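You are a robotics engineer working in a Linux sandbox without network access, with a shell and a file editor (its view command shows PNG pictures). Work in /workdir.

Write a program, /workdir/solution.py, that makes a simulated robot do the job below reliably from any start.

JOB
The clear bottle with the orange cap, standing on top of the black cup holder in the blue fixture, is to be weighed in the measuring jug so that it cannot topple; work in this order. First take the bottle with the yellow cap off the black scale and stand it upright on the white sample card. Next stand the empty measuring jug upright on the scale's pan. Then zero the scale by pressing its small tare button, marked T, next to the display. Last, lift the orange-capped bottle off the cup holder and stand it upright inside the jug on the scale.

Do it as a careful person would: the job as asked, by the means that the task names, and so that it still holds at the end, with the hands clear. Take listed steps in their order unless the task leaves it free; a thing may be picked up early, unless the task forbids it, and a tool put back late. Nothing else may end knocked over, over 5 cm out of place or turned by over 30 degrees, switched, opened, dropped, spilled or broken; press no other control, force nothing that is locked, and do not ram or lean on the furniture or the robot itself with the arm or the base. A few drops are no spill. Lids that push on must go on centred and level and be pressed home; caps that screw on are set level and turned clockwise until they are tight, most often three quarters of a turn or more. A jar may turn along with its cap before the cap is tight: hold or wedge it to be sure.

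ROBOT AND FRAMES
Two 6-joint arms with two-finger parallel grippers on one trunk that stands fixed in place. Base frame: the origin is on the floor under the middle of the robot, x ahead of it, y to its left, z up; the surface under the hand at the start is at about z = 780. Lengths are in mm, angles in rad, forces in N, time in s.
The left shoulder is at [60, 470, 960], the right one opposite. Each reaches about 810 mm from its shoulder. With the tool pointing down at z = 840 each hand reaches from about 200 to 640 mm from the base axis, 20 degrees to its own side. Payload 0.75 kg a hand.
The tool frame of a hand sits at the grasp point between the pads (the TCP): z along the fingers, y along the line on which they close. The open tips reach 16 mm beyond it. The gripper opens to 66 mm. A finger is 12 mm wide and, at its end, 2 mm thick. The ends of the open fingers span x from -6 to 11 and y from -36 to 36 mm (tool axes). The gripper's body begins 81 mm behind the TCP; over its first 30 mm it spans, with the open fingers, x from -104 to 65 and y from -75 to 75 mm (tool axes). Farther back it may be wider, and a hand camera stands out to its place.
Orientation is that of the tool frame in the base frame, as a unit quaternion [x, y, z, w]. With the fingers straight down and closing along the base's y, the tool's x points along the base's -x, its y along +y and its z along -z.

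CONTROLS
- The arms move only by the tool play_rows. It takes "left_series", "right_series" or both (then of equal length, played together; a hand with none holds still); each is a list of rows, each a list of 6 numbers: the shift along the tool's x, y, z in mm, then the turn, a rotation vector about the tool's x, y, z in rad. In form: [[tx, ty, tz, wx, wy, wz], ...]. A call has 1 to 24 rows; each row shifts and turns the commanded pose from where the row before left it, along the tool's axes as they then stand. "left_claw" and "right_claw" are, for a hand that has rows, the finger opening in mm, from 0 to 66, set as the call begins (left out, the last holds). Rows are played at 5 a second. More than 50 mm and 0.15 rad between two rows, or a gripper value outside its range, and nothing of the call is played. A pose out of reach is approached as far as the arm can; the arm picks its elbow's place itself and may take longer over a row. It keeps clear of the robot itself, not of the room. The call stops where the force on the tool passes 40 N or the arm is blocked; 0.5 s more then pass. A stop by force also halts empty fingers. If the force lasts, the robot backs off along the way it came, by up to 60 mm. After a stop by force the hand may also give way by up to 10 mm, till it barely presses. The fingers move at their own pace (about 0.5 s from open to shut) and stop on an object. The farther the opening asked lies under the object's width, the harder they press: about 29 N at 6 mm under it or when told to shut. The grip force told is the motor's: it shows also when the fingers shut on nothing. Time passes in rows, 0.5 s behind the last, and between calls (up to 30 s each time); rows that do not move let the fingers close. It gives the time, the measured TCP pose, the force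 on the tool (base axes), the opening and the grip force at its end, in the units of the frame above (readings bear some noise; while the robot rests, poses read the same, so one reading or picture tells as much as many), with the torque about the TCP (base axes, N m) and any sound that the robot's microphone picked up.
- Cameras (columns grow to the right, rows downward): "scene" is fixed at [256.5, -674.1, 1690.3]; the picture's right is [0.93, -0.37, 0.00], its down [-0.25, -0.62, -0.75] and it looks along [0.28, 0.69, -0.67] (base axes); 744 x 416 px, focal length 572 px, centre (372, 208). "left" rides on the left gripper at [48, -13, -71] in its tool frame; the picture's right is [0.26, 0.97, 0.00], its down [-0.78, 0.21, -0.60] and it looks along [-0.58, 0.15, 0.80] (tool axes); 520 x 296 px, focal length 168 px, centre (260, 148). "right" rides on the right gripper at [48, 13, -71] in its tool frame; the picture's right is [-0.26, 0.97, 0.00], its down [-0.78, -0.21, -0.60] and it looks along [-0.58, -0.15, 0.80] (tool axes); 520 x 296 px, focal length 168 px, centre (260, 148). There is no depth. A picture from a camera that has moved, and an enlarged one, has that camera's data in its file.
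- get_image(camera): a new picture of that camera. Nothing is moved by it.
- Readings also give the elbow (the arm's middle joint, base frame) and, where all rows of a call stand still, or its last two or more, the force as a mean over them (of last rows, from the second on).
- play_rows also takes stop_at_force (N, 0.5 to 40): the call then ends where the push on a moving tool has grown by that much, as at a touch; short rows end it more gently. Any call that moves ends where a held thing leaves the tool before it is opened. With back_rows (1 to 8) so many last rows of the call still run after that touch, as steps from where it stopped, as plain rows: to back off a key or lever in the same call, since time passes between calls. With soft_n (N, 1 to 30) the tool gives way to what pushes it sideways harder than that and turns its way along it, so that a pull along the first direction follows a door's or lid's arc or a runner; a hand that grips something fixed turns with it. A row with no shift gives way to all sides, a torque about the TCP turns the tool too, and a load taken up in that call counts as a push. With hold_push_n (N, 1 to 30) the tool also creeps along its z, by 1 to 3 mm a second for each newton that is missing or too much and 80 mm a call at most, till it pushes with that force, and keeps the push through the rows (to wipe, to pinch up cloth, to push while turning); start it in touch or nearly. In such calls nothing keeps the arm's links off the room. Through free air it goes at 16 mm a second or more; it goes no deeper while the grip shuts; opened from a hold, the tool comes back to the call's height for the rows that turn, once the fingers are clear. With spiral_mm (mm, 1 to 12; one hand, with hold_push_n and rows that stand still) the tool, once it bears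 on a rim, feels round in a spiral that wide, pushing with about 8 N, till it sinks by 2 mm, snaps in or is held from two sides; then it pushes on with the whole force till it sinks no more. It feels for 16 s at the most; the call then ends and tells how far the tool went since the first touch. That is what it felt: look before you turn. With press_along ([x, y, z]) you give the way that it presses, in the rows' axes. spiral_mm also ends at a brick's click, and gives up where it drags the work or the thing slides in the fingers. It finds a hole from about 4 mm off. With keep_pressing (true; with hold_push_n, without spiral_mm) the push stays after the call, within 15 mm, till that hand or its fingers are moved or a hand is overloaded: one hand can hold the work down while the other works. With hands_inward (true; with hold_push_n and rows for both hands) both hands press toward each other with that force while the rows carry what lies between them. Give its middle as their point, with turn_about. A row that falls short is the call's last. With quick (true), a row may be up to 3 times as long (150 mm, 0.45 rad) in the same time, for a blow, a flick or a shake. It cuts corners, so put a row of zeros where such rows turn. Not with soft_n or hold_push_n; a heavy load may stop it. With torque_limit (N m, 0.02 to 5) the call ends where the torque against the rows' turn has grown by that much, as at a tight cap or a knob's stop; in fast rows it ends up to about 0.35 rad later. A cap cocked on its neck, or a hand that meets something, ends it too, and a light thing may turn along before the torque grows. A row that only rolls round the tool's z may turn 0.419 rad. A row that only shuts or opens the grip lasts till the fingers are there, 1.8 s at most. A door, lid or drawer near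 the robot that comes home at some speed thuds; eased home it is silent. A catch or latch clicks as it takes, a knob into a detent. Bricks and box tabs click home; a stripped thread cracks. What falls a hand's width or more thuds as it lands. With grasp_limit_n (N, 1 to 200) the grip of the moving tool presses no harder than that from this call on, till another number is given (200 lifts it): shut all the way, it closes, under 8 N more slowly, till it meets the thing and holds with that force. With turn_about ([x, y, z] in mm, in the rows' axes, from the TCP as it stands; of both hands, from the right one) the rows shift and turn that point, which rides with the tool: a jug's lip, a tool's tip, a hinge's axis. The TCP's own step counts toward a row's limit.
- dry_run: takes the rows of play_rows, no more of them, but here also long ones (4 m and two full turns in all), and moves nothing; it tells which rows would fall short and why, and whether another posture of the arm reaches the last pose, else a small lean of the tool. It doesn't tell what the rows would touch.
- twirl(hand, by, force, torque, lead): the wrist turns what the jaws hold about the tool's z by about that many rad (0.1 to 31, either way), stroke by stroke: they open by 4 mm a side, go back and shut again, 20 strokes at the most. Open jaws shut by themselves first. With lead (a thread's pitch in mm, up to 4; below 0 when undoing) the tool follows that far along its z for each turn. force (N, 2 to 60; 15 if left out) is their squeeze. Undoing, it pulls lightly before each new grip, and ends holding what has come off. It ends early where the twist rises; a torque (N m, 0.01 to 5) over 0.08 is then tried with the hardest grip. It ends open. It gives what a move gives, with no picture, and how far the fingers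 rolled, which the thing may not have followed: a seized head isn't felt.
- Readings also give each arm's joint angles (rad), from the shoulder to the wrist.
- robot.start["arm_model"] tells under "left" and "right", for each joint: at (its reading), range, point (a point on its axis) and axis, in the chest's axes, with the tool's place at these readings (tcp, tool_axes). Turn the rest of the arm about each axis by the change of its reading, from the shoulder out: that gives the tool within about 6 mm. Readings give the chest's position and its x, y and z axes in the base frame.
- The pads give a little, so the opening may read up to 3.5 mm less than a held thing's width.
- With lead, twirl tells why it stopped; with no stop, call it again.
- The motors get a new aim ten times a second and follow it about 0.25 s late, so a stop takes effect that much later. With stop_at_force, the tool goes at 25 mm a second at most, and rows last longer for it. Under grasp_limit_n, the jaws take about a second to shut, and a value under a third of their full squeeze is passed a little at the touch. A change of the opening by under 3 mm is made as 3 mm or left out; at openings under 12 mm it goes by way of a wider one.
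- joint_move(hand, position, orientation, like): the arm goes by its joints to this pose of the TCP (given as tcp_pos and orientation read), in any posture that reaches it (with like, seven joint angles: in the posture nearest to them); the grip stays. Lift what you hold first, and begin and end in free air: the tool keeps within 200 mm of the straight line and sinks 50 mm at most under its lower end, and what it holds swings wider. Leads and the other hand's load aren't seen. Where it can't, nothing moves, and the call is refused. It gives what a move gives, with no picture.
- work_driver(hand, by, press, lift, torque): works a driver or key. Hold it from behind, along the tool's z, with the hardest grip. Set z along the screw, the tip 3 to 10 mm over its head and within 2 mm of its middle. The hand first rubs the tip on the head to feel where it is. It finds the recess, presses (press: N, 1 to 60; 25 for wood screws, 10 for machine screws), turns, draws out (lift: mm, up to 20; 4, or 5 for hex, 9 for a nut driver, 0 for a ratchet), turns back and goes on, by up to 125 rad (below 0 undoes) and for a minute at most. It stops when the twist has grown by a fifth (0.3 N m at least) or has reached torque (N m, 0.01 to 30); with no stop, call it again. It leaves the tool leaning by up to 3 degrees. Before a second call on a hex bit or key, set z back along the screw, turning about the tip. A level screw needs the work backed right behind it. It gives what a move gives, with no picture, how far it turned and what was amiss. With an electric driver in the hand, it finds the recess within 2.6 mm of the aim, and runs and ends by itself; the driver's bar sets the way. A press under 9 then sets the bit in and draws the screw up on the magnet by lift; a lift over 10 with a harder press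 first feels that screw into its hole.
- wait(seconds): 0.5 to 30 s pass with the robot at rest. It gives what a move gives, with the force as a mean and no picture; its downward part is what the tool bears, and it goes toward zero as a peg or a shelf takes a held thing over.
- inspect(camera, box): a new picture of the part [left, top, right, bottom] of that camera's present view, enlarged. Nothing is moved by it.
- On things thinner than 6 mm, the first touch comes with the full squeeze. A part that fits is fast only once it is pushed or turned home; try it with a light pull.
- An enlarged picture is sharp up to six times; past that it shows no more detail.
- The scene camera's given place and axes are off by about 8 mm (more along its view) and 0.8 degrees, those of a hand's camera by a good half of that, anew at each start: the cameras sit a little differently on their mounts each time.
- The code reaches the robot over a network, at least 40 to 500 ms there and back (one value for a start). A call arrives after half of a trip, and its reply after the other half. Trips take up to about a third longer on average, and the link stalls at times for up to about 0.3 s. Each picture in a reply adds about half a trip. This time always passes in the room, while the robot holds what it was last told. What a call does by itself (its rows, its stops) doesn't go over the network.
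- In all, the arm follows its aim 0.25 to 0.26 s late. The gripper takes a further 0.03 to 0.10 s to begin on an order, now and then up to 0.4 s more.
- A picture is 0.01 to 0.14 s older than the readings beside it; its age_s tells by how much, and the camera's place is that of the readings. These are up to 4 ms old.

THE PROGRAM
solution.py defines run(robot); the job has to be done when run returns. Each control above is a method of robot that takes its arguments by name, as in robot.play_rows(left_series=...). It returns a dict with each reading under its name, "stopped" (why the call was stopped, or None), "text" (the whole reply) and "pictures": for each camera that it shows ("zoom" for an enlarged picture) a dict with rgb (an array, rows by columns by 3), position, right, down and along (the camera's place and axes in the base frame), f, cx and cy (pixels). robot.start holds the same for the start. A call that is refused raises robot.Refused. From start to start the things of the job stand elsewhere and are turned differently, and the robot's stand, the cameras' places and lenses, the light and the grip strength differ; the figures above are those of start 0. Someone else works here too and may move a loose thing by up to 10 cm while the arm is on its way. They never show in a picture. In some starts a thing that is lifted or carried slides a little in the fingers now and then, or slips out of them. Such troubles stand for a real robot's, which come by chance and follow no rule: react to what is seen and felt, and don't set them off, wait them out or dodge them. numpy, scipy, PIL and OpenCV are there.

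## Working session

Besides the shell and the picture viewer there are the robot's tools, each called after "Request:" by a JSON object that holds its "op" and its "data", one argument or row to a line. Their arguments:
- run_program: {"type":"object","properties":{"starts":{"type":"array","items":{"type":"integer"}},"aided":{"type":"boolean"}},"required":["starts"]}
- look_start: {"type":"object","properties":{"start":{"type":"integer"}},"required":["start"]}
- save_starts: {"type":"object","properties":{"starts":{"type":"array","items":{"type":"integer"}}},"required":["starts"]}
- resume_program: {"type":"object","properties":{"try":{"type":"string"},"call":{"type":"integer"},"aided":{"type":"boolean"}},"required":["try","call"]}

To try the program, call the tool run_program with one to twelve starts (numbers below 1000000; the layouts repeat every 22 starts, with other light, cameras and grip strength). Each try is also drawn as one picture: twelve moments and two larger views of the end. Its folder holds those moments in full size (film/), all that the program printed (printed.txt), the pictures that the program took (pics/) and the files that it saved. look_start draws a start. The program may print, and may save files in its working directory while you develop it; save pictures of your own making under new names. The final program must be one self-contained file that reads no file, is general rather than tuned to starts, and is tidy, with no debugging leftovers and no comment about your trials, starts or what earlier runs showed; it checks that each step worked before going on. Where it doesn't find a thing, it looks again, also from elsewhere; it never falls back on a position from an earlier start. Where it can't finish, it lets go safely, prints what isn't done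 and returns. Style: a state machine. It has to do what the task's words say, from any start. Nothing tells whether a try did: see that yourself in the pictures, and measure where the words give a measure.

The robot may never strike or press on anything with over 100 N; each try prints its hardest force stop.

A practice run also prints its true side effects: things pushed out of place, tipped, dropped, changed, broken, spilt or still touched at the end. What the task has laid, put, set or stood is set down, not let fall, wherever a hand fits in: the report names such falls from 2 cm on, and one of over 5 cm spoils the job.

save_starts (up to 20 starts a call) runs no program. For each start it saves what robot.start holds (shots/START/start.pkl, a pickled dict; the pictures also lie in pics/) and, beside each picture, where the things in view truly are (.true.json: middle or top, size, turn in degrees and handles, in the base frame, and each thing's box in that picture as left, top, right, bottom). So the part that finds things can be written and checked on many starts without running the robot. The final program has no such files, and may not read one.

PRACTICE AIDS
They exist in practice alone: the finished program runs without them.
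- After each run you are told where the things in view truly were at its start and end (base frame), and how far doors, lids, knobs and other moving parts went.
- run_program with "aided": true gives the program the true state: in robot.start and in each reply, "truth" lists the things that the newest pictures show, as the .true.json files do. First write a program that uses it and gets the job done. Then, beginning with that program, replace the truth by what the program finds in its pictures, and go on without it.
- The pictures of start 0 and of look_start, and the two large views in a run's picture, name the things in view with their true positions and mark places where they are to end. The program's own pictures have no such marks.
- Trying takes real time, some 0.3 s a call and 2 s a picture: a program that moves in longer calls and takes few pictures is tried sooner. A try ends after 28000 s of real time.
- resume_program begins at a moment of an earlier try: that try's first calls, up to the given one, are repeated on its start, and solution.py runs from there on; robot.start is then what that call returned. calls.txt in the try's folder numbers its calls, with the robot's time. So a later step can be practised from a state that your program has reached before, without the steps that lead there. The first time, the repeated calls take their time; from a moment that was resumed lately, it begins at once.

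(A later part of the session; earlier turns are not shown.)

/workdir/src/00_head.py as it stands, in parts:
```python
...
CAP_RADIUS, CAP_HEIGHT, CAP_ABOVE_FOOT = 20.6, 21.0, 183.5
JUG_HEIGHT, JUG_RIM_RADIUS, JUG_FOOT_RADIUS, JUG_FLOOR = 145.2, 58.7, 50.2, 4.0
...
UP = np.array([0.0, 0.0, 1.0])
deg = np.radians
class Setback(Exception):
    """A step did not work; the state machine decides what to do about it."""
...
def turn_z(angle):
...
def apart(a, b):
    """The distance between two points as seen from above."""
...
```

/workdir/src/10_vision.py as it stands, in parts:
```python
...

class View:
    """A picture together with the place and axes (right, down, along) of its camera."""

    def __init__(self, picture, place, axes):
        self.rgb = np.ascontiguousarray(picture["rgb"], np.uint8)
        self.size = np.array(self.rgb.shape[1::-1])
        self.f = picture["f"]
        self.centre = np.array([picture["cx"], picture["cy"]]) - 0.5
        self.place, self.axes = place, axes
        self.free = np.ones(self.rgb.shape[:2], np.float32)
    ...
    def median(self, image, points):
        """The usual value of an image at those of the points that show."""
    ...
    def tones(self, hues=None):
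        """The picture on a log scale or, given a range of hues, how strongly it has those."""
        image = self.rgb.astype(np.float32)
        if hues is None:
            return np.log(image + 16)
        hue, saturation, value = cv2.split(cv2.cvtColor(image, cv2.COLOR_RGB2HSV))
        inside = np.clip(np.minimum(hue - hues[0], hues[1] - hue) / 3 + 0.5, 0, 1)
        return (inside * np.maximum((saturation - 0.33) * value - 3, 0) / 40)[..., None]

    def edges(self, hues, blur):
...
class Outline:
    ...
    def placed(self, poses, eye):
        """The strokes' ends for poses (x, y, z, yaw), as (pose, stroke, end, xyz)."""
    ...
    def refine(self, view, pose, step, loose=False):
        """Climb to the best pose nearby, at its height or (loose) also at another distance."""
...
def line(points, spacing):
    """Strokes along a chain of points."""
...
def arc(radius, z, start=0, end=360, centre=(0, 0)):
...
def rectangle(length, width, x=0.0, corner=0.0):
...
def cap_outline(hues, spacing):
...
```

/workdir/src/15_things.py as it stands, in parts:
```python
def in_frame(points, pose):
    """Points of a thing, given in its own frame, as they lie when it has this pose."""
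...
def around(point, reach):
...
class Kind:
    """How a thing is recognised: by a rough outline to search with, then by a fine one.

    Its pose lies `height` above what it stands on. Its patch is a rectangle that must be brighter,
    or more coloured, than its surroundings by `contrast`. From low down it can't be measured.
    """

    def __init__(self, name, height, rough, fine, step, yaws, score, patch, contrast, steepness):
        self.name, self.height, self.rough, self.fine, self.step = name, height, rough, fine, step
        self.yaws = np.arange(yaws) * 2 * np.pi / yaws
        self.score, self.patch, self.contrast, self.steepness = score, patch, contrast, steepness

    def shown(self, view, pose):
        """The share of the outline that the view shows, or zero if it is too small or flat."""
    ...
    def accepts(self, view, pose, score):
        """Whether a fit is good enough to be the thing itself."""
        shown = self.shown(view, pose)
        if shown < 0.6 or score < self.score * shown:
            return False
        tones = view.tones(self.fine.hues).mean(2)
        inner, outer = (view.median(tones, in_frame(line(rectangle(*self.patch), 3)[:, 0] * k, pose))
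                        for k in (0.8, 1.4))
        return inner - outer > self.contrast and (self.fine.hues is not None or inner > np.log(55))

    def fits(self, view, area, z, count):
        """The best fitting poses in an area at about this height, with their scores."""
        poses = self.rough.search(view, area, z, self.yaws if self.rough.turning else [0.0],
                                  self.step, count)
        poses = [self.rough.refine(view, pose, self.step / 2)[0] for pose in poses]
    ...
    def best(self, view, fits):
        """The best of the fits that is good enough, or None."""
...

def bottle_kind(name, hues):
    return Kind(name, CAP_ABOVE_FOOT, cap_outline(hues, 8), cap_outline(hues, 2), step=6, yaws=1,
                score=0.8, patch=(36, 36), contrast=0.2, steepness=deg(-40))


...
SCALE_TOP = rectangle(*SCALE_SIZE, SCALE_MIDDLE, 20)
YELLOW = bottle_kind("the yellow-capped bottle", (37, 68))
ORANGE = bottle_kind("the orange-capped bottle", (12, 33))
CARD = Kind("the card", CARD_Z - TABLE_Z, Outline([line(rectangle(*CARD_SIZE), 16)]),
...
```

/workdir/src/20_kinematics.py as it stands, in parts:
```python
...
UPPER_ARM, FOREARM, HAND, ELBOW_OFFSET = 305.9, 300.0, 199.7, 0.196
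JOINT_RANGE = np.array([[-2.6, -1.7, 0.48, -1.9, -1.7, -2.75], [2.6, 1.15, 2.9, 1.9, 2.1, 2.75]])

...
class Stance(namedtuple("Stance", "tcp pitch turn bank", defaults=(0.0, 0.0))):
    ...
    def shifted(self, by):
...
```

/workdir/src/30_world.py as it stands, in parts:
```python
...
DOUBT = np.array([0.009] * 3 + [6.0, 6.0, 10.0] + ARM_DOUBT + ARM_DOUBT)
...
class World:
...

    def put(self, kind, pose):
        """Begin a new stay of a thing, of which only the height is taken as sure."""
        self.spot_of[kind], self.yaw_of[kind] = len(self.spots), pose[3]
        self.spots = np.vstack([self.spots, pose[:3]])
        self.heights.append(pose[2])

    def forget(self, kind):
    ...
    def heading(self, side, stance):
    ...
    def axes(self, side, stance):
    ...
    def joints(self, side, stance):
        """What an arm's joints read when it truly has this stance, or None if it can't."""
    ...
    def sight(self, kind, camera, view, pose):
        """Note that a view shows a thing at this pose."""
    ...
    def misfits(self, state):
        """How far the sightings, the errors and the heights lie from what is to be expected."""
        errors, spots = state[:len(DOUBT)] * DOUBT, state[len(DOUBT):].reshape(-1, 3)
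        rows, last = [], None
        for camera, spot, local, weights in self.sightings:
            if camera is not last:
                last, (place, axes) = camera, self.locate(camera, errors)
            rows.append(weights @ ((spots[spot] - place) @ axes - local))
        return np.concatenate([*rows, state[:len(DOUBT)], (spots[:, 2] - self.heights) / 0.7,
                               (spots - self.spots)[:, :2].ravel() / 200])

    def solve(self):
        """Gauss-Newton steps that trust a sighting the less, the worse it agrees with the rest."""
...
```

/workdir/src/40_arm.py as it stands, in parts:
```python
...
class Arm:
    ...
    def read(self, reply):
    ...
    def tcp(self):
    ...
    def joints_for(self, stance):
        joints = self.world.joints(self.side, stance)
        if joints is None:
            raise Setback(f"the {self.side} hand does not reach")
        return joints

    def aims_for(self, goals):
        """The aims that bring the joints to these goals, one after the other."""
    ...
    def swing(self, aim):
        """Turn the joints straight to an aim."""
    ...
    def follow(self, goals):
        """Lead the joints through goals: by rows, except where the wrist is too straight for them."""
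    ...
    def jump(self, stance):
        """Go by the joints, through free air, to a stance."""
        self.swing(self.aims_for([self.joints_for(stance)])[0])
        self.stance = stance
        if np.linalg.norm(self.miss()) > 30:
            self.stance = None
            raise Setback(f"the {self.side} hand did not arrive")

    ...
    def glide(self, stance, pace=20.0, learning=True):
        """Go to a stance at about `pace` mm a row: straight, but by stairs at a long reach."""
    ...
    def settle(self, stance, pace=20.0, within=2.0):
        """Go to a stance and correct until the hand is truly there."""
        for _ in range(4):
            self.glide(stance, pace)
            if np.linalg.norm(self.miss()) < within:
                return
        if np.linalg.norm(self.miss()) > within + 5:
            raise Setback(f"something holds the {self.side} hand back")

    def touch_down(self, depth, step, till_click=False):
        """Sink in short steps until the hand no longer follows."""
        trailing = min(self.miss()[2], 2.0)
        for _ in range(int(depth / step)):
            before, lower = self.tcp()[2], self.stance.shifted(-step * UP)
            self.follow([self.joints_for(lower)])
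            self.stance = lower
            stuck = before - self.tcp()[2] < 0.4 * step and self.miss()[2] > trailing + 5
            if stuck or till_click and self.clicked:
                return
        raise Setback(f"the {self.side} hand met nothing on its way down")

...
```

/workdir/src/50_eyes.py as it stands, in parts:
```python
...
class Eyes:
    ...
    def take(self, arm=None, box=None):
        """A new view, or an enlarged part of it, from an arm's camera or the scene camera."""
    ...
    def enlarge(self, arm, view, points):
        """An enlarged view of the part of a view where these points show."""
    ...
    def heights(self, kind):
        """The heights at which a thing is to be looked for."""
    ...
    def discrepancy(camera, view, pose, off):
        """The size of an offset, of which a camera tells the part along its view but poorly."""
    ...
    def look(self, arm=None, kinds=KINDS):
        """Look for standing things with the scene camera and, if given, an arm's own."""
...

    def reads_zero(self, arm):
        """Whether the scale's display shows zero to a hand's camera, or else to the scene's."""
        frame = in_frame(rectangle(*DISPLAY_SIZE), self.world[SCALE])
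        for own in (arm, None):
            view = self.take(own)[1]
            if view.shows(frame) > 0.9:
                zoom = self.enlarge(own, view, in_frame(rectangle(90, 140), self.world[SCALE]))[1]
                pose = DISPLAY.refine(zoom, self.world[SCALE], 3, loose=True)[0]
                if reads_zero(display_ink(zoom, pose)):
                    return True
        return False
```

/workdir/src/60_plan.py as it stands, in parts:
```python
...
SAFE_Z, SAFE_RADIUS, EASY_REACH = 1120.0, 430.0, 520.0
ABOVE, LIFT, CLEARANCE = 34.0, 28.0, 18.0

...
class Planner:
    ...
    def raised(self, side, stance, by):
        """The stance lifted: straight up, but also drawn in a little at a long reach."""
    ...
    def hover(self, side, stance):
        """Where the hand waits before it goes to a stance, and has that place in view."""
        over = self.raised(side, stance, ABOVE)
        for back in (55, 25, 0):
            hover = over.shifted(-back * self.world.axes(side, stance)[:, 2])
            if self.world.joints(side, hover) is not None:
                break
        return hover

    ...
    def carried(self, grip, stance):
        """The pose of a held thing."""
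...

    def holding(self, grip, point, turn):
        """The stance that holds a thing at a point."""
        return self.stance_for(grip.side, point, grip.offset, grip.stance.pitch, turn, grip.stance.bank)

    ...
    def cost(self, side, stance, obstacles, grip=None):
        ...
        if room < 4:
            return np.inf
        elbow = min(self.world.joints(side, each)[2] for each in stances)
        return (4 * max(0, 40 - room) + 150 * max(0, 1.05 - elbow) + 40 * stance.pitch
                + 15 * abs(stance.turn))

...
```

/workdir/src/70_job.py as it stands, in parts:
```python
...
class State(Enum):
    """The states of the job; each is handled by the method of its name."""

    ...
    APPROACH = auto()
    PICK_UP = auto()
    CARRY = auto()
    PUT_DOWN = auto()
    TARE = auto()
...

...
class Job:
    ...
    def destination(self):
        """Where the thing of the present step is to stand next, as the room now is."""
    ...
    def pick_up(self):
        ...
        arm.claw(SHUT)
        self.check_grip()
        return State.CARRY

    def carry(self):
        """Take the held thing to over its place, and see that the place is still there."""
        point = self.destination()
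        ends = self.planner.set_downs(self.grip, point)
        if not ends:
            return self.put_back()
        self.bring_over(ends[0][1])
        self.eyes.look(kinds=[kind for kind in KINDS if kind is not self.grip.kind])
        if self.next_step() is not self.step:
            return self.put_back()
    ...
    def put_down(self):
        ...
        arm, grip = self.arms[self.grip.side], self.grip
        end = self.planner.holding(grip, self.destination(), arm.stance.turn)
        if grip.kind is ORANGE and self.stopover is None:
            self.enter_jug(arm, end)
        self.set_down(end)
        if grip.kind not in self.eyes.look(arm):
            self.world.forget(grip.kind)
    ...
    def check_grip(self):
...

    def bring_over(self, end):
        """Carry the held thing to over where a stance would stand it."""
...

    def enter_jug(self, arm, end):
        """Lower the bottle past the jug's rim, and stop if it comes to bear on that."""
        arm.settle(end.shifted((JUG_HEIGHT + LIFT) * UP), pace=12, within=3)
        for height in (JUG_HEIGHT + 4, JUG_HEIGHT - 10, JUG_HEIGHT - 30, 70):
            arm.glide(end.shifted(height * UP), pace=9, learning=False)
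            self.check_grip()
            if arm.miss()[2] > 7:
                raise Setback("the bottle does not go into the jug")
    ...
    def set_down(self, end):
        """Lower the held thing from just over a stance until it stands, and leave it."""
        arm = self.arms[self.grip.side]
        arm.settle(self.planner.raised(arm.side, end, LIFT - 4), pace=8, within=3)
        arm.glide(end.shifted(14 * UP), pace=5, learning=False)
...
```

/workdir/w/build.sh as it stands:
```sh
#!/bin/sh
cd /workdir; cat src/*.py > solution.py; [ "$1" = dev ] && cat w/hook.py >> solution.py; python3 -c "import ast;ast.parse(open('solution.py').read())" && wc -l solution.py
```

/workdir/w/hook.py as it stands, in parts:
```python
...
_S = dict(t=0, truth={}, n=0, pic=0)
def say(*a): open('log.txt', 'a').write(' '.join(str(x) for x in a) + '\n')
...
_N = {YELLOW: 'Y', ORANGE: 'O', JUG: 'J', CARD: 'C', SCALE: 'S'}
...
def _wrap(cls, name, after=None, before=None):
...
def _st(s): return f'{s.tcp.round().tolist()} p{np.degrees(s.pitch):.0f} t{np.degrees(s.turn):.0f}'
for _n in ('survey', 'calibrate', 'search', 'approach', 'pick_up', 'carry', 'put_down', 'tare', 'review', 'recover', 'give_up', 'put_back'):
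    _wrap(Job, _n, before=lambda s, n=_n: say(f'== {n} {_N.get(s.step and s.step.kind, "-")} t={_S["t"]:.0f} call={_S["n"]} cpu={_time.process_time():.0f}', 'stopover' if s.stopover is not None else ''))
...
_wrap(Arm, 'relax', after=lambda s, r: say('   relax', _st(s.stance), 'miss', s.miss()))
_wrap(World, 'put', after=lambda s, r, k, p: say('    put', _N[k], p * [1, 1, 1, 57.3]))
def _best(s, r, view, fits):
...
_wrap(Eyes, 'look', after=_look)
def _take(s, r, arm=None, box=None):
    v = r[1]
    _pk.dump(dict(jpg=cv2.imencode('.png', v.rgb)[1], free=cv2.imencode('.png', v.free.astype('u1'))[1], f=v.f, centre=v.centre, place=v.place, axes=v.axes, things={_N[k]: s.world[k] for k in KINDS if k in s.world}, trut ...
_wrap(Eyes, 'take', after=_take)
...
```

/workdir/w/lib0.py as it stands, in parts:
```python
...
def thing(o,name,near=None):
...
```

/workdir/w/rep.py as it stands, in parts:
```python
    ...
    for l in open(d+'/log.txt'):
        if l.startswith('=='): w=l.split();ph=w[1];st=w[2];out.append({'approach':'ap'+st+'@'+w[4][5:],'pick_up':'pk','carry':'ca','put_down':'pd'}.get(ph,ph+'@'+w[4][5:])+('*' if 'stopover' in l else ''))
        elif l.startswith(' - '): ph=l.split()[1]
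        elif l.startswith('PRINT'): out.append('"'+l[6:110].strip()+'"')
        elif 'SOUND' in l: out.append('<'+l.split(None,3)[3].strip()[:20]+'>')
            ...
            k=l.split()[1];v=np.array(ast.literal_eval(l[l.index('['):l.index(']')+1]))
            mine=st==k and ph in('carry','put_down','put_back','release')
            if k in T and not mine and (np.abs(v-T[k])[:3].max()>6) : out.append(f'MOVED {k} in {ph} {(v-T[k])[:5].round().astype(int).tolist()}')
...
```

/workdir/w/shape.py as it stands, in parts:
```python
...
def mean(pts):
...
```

```bash
cd /workdir; cat > w/ed.py <<'E'
def sub(path, old, new):
    path='/workdir/'+path
    s=open(path).read(); assert s.count(old)==1,(path,old,s.count(old)); open(path,'w').write(s.replace(old,new))
E
cp -r src /tmp/src_v18; python3 - <<'E'
exec(open('/workdir/w/ed.py').read())
# vision
sub('src/10_vision.py','''        return (inside * np.maximum((saturation - 0.33) * value - 3, 0) / 40)[..., None]
''','''        strength = inside * np.maximum((saturation - 0.33) * value - 3, 0) / 40
        # Fill in highlights and grooves, and make up for the pale pixels round the edge.
        filled = cv2.morphologyEx(strength, cv2.MORPH_CLOSE, disc(11))
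        return (filled + cv2.dilate(filled, disc(3)))[..., None] / 2
''')
sub('src/10_vision.py','''class View:
''','''def disc(diameter):
    return cv2.getStructuringElement(cv2.MORPH_ELLIPSE, (diameter, diameter))


class View:
''')
sub('src/15_things.py','''        shown = self.shown(view, pose)
        if shown < 0.6 or score < self.score * shown:
            return False
        tones = view.tones(self.fine.hues).mean(2)
        inner, outer = (view.median(tones, in_frame(line(rectangle(*self.patch), 3)[:, 0] * k, pose))
                        for k in (0.8, 1.4))
        return inner - outer > self.contrast and (self.fine.hues is not None or inner > np.log(55))
''','''        shown = self.shown(view, pose)
        return shown >= 0.6 and score >= self.least_score(view, pose) * shown and self.stands_out(view, pose)

    def least_score(self, view, pose):
        """From very near, the outline is too plain to match the thing as well as from afar."""
        return self.score * (0.65 if np.linalg.norm(pose[:3] - view.place) < 180 else 1)

    def stands_out(self, view, pose):
        tones, border = view.tones().mean(2), line(rectangle(*self.patch), 3)[:, 0]
        inner, outer = (view.median(tones, in_frame(k * border, pose)) for k in (0.8, 1.4))
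        return inner - outer > self.contrast and inner > np.log(55)
''')
sub('src/15_things.py','''def bottle_kind(name, hues):
    return Kind(name, CAP_ABOVE_FOOT, cap_outline(hues, 8), cap_outline(hues, 2), step=6, yaws=1,
                score=0.8, patch=(36, 36), contrast=0.2, steepness=deg(-40))
''','''class Bottle(Kind):
    """A clear bottle is recognised by its cap, which must be more coloured than its surroundings."""

    def __init__(self, name, hues):
        super().__init__(name, CAP_ABOVE_FOOT, cap_outline(hues, 8), cap_outline(hues, 2), step=6,
                         yaws=1, score=0.8, patch=None, contrast=0.2, steepness=deg(-40))

    def stands_out(self, view, pose):
        tones = view.tones(self.fine.hues)[..., 0]
        inner, outer = (view.median(tones, pose[:3] + arc(radius, 0) @ view.axes.T) for radius in (9, 32))
        return inner - outer > self.contrast
''')
sub('src/15_things.py','YELLOW = bottle_kind(','YELLOW = Bottle(')
sub('src/15_things.py','ORANGE = bottle_kind(','ORANGE = Bottle(')
sub('src/15_things.py','''Its patch is a rectangle that must be brighter,
    or more coloured, than its surroundings by `contrast`. From low down it can't be measured.''','''Its patch is a rectangle that must be brighter
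    than its surroundings by `contrast`. From lower down than `steepness` it can't be measured.''')
# reach
sub('src/20_kinematics.py','[[-2.6, -1.7, 0.48,','[[-2.6, -1.7, 0.34,')
sub('src/60_plan.py','''        if joints is None:
            return -np.inf
''','''        if joints is None or joints[2] < LEAST_ELBOW:
            return -np.inf
''')
sub('src/60_plan.py','ABOVE, LIFT, CLEARANCE = 34.0, 28.0, 18.0','ABOVE, LIFT, CLEARANCE, LEAST_ELBOW = 34.0, 40.0, 18.0, 0.5')
sub('src/60_plan.py','150 * max(0, 1.05 - elbow)','350 * max(0, 1.1 - elbow)')
sub('src/60_plan.py','''            if self.world.joints(side, hover) is not None:
                break
''','''            if self.world.joints(side, hover) is not None:
                break
''')
# world
sub('src/30_world.py','''    def put(self, kind, pose):
        """Begin a new stay of a thing, of which only the height is taken as sure."""
''','''    def put(self, kind, pose, standing=True):
        """Begin a new stay of a thing. Its height is taken as sure if it stands on something."""
''')
sub('src/30_world.py','self.heights.append(pose[2])','self.heights.append((pose[2], 0.7 if standing else 50.0))')
sub('src/30_world.py','''        return np.concatenate([*rows, state[:len(DOUBT)], (spots[:, 2] - self.heights) / 0.7,
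''','''        heights, doubts = np.transpose(self.heights)
        return np.concatenate([*rows, state[:len(DOUBT)], (spots[:, 2] - heights) / doubts,
''')
# eyes
sub('src/50_eyes.py','''    def reads_zero(self, arm):''','''    def find_held(self, arm, kind, expected):
        """Where a thing truly hangs in the fingers, in which it may have slid down, or None."""
        camera, view = self.take(arm)
        pose = kind.best(view, [kind.fine.refine(view, expected - (0, 0, slid, 0), 2, loose=True)
                                for slid in range(-4, 25, 4)])
        if pose is None or apart(pose, expected) > 15:
            return None
        self.world.put(kind, pose, standing=False)
        self.world.sight(kind, camera, view, pose)
        scene = self.views["scene"]
        camera, zoom = self.enlarge(None, scene, kind.fine.placed([pose], scene.place))
        seen = kind.best(zoom, kind.fits(zoom, around(pose, 12), pose[2], 2))
        if seen is not None and self.discrepancy(camera, zoom, seen, (seen - pose)[:3]) < 20:
            self.world.sight(kind, camera, zoom, seen)
        self.world.solve()
        pose = self.world[kind]
        self.world.forget(kind)
        return pose

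    def reads_zero(self, arm):''')
# arm
sub('src/40_arm.py','''        self.swing(self.aims_for([self.joints_for(stance)])[0])
        self.stance = stance
''','''        aim = self.aims_for([self.joints_for(stance)])[0]
        if abs(aim[0] - self.aim[0]) > 1.6:
            self.swing((self.aim + aim) / 2)
        self.swing(aim)
        self.stance = stance
''')
sub('src/40_arm.py','''        for _ in range(4):
            self.glide(stance, pace)
            if np.linalg.norm(self.miss()) < within:
                return
        if np.linalg.norm(self.miss()) > within + 5:
            raise Setback(f"something holds the {self.side} hand back")
''','''        lag, miss = self.lag.copy(), np.full(3, np.inf)
        for _ in range(4):
            self.glide(stance, pace)
            before, miss = miss, self.miss()
            blocked = np.linalg.norm(miss) > within + 5
            if np.linalg.norm(miss) < within or blocked and np.linalg.norm(miss - before) < 2:
                break
        if blocked:
            self.lag = lag
            raise Setback(f"something holds the {self.side} hand back")
''')
sub('src/40_arm.py','''        """Sink in short steps until the hand no longer follows."""
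        trailing = min(self.miss()[2], 2.0)
        for _ in range(int(depth / step)):
            before, lower = self.tcp()[2], self.stance.shifted(-step * UP)
            self.follow([self.joints_for(lower)])
            self.stance = lower
            stuck = before - self.tcp()[2] < 0.4 * step and self.miss()[2] > trailing + 5
            if stuck or till_click and self.clicked:
                return
''','''        """Sink in short steps until the hand no longer follows, or one step beyond a click."""
        trailing = min(self.miss()[2], 2.0)
        for _ in range(int(depth / step)):
            before, lower, clicked = self.tcp()[2], self.stance.shifted(-step * UP), self.clicked
            self.follow([self.joints_for(lower)])
            self.stance = lower
            stuck = before - self.tcp()[2] < 0.4 * step and self.miss()[2] > trailing + 5
            if stuck or till_click and clicked:
                return
''')
# job
sub('src/70_job.py','''    PICK_UP = auto()
''','''    PICK_UP = auto()
    LIFT = auto()
''')
sub('src/70_job.py','''        self.check_grip()
        return State.CARRY

''','''        self.check_grip()
        return State.LIFT

    def lift(self):
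        """Raise the thing off its ground and see that it hangs in the fingers."""
        arm = self.arms[self.grip.side]
        arm.settle(self.planner.raised(arm.side, self.grip.stance, LIFT), pace=8, within=7)
        self.check_hold()
        return State.CARRY

''')
sub('src/70_job.py','''        self.bring_over(ends[0][1])
        self.eyes.look(''','''        self.bring_over(ends[0][1])
        self.check_hold()
        self.eyes.look(''')
sub('src/70_job.py','''    def bring_over(self, end):''','''    def check_hold(self):
        """See how the thing now hangs in the fingers, and plan on with that."""
        self.check_grip()
        arm = self.arms[self.grip.side]
        expected = self.planner.carried(self.grip, arm.stance._replace(tcp=arm.tcp()))
        pose = self.eyes.find_held(arm, self.grip.kind, expected)
        if pose is not None:
            self.grip = self.planner.as_held(self.grip, arm.stance._replace(tcp=arm.tcp()), pose)

    def bring_over(self, end):''')
sub('src/60_plan.py','''    def holding(self, grip, point, turn):''','''    def as_held(self, grip, stance, pose):
        """The hold in which a thing has this pose while the hand has this stance."""
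        offset = (pose[:3] - stance.tcp) @ turn_z(self.world.heading(grip.side, stance))
        origin, grip = self.carried(grip, grip.stance), grip._replace(offset=offset)
        return grip._replace(stance=self.holding(grip, origin, grip.stance.turn))

    def holding(self, grip, point, turn):''')
sub('src/70_job.py','''        arm.settle(end.shifted((JUG_HEIGHT + LIFT) * UP), pace=12, within=3)
''','''        arm.settle(end.shifted((JUG_HEIGHT + LIFT) * UP), pace=12, within=3)
        self.check_hold()
        end = self.planner.holding(self.grip, self.destination(), arm.stance.turn)
        arm.settle(end.shifted((JUG_HEIGHT + LIFT - 12) * UP), pace=8, within=3)
''')
sub('src/70_job.py','''        end = self.planner.holding(grip, self.destination(), arm.stance.turn)
        if grip.kind is ORANGE and self.stopover is None:
            self.enter_jug(arm, end)
        self.set_down(end)
''','''        if grip.kind is ORANGE and self.stopover is None:
            self.enter_jug(arm)
        self.set_down(self.end_stance())
''')
sub('src/70_job.py','''    def enter_jug(self, arm, end):
        """Lower the bottle past the jug's rim, and stop if it comes to bear on that."""
        arm.settle(end.shifted((JUG_HEIGHT + LIFT) * UP), pace=12, within=3)
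        self.check_hold()
        end = self.planner.holding(self.grip, self.destination(), arm.stance.turn)
''','''    def end_stance(self):
        """The stance that stands the held thing at its destination, as it is now turned."""
        return self.planner.holding(self.grip, self.destination(), self.arms[self.grip.side].stance.turn)

    def enter_jug(self, arm):
        """Lower the bottle past the jug's rim, and stop if it comes to bear on that."""
        arm.settle(self.end_stance().shifted((JUG_HEIGHT + LIFT) * UP), pace=12, within=3)
        self.check_hold()
        end = self.end_stance()
''')
sub('src/70_job.py','''        arm.settle(self.planner.raised(arm.side, end, LIFT - 4), pace=8, within=3)''','''        arm.settle(self.planner.raised(arm.side, end, 28), pace=8, within=3)''')
sub('w/hook.py',"'pick_up', 'carry'","'pick_up', 'lift', 'carry'")
sub('w/hook.py','''def _take(''','''_wrap(Eyes, 'find_held', after=lambda s, r, arm, kind, e: say('   held', _N[kind], 'c', _S['n'], 'exp', e * [1, 1, 1, 57.3], 'got', None if r is None else r * [1, 1, 1, 57.3], ' '.join(_S.pop('b', [])), 'truth', _S['truth'].get(_N[kind]), 'miss', arm.miss()), before=lambda s, arm, kind, e: _S.update(exp=(_N[kind], e)))
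_wrap(Planner, 'as_held', after=lambda s, r, g, *a: say('   offset', g.offset, '->', r.offset))
def _take(''')
sub('w/hook.py',"truth=dict(_S['truth']))","truth=dict(_S['truth']), exp=_S.get('exp') if _S['job'].holding else None)")
sub('w/hook.py',"k, p: say('    put'","k, p, standing=True: standing and say('    put'")
sub('w/rep.py',"'carry':'ca',","'carry':'ca','lift':'li',")
sub('w/rep.py',"ph in('carry',","ph in('lift','carry',")
sub('w/rep.py',"out.append('\"'+l[6:110].strip()+'\"')","out.append('\"'+l[6:110].strip().replace('Setback in ','!').replace('The job is done.','ok')[:64]+'\"')")
E
w/build.sh dev; timeout 550 python3 w/t5.py 2>&1 | cut -c1-220 | tail -24
```

```text
1753 solution.py
0 l p45 c31 n2 z838 rm100 | l p15 t-45>0 c18 n2 z838 rm123 | btn [36.  0.] room31 way34 | r p90 c63 n2 z1065 rm37 1.2
1 l p70 c49 n2 z838 rm57 | l p42 t-15>0 c32 n2 z838 rm109 | btn [36.  0.] room31 way38 | r p84 c59 n2 z1065 rm37 0.9
2 l p70 c49 n2 z838 rm51 | r p42 t0>-60 c56 n2 z838 rm103 | btn [36. 30.] room31 way29 | r p90 c63 n2 z1065 rm37 1.5
3 l p70 c49 n2 z838 rm57 | r p30 t-45>-15 c30 n2 z838 rm69 | btn [36.  0.] room27 way43 | r p90 c63 n2 z1065 rm37 1.4
4 l p60 c42 n2 z838 rm74 | l p30 t-30>30 c56 n2 z838 rm124 | btn [36.  0.] room31 way38 | r p90 c63 n2 z1065 rm37 1.1
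5 l p78 c54 n2 z965 rm40 | r p30 t45>45 c36 n2 z838 rm62 | btn [36. 30.] room31 way28 | r p84 c59 n2 z1065 rm37 1.2
6 l p30 c21 n2 z838 rm84 | l p15 t15>0 c13 n2 z838 rm80 | btn [36.  0.] room31 way34 | r p90 c63 n2 z1065 rm37 1.2
7 l p60 c42 n2 z838 rm62 | l p42 t-15>15 c38 n2 z838 rm57 | btn [36. 30.] room11 way17 | r p90 c63 n2 z1065 rm37 1.0
8 l p70 c49 n3 z838 rm57 | l p42 t15>-15 c63 n2 z838 rm46 | btn [36.  0.] room31 way40 | r p90 c63 n2 z1065 rm37 1.1
9 l p60 c42 n2 z838 rm74 | l p0 t-15>-45 c17 n2 z838 rm80 | btn [36.  0.] room31 way33 | r p90 c63 n2 z1065 rm37 0.7
10 r p78 c162 n2 z880 rm16 | r p0 t-30>-90 c34 n2 z838 rm22 | btn [36. 30.] room31 way19 | r p84 c91 n2 z1065 rm37 1.6
11 l p45 c31 n2 z838 rm100 | l p30 t30>-30 c56 n2 z838 rm33 | btn [36.  0.] room31 way38 | r p90 c63 n2 z1065 rm37 0.9
12 l p70 c49 n2 z838 rm57 | r p42 t0>-30 c48 n2 z838 rm115 | btn [36.  0.] room28 way42 | r p90 c63 n2 z1065 rm37 1.2
13 l p60 c42 n2 z838 rm74 | l p30 t-90>0 c37 n2 z838 rm100 | btn [36.  0.] room31 way36 | r p90 c63 n2 z1065 rm37 1.4
14 l p45 c31 n2 z838 rm34 | l p42 t15>-45 c52 n2 z838 rm107 | btn [36.  0.] room31 way39 | r p90 c63 n2 z1065 rm37 0.9
15 l p60 c42 n2 z838 rm74 | l p42 t-45>15 c44 n2 z838 rm85 | btn [36.  0.] room31 way39 | r p90 c63 n2 z1065 rm37 0.7
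16 l p45 c31 n2 z838 rm51 | l p0 t-15>-45 c17 n2 z838 rm101 | btn [36.  0.] room31 way33 | r p90 c63 n2 z1065 rm37 0.9
17 r p70 c89 n2 z838 rm59 | r p0 t-30>-60 c21 n2 z838 rm33 | btn [36. 30.] room31 way20 | r p90 c63 n2 z1065 rm37 1.5
18 l p78 c54 n3 z838 rm43 | r p30 t-15>-75 c51 n2 z838 rm65 | btn [36. 30.] room31 way28 | r p90 c63 n2 z1065 rm37 1.2
19 r p70 c82 n2 z838 rm45 | r p15 t45>15 c20 n2 z838 rm91 | btn [36. 30.] room31 way22 | r p90 c63 n2 z1065 rm37 1.3
20 l p60 c42 n2 z838 rm74 | r p42 t-15>75 c65 n2 z838 rm73 | btn [ 24. -60.] room3 way35 | r p90 c137 n2 z1065 rm37 1.3
21 l p30 c21 n2 z838 rm123 | l p30 t0>0 c21 n2 z838 rm81 | btn [36.  0.] room31 way36 | r p90 c63 n2 z1065 rm37 1.0
```

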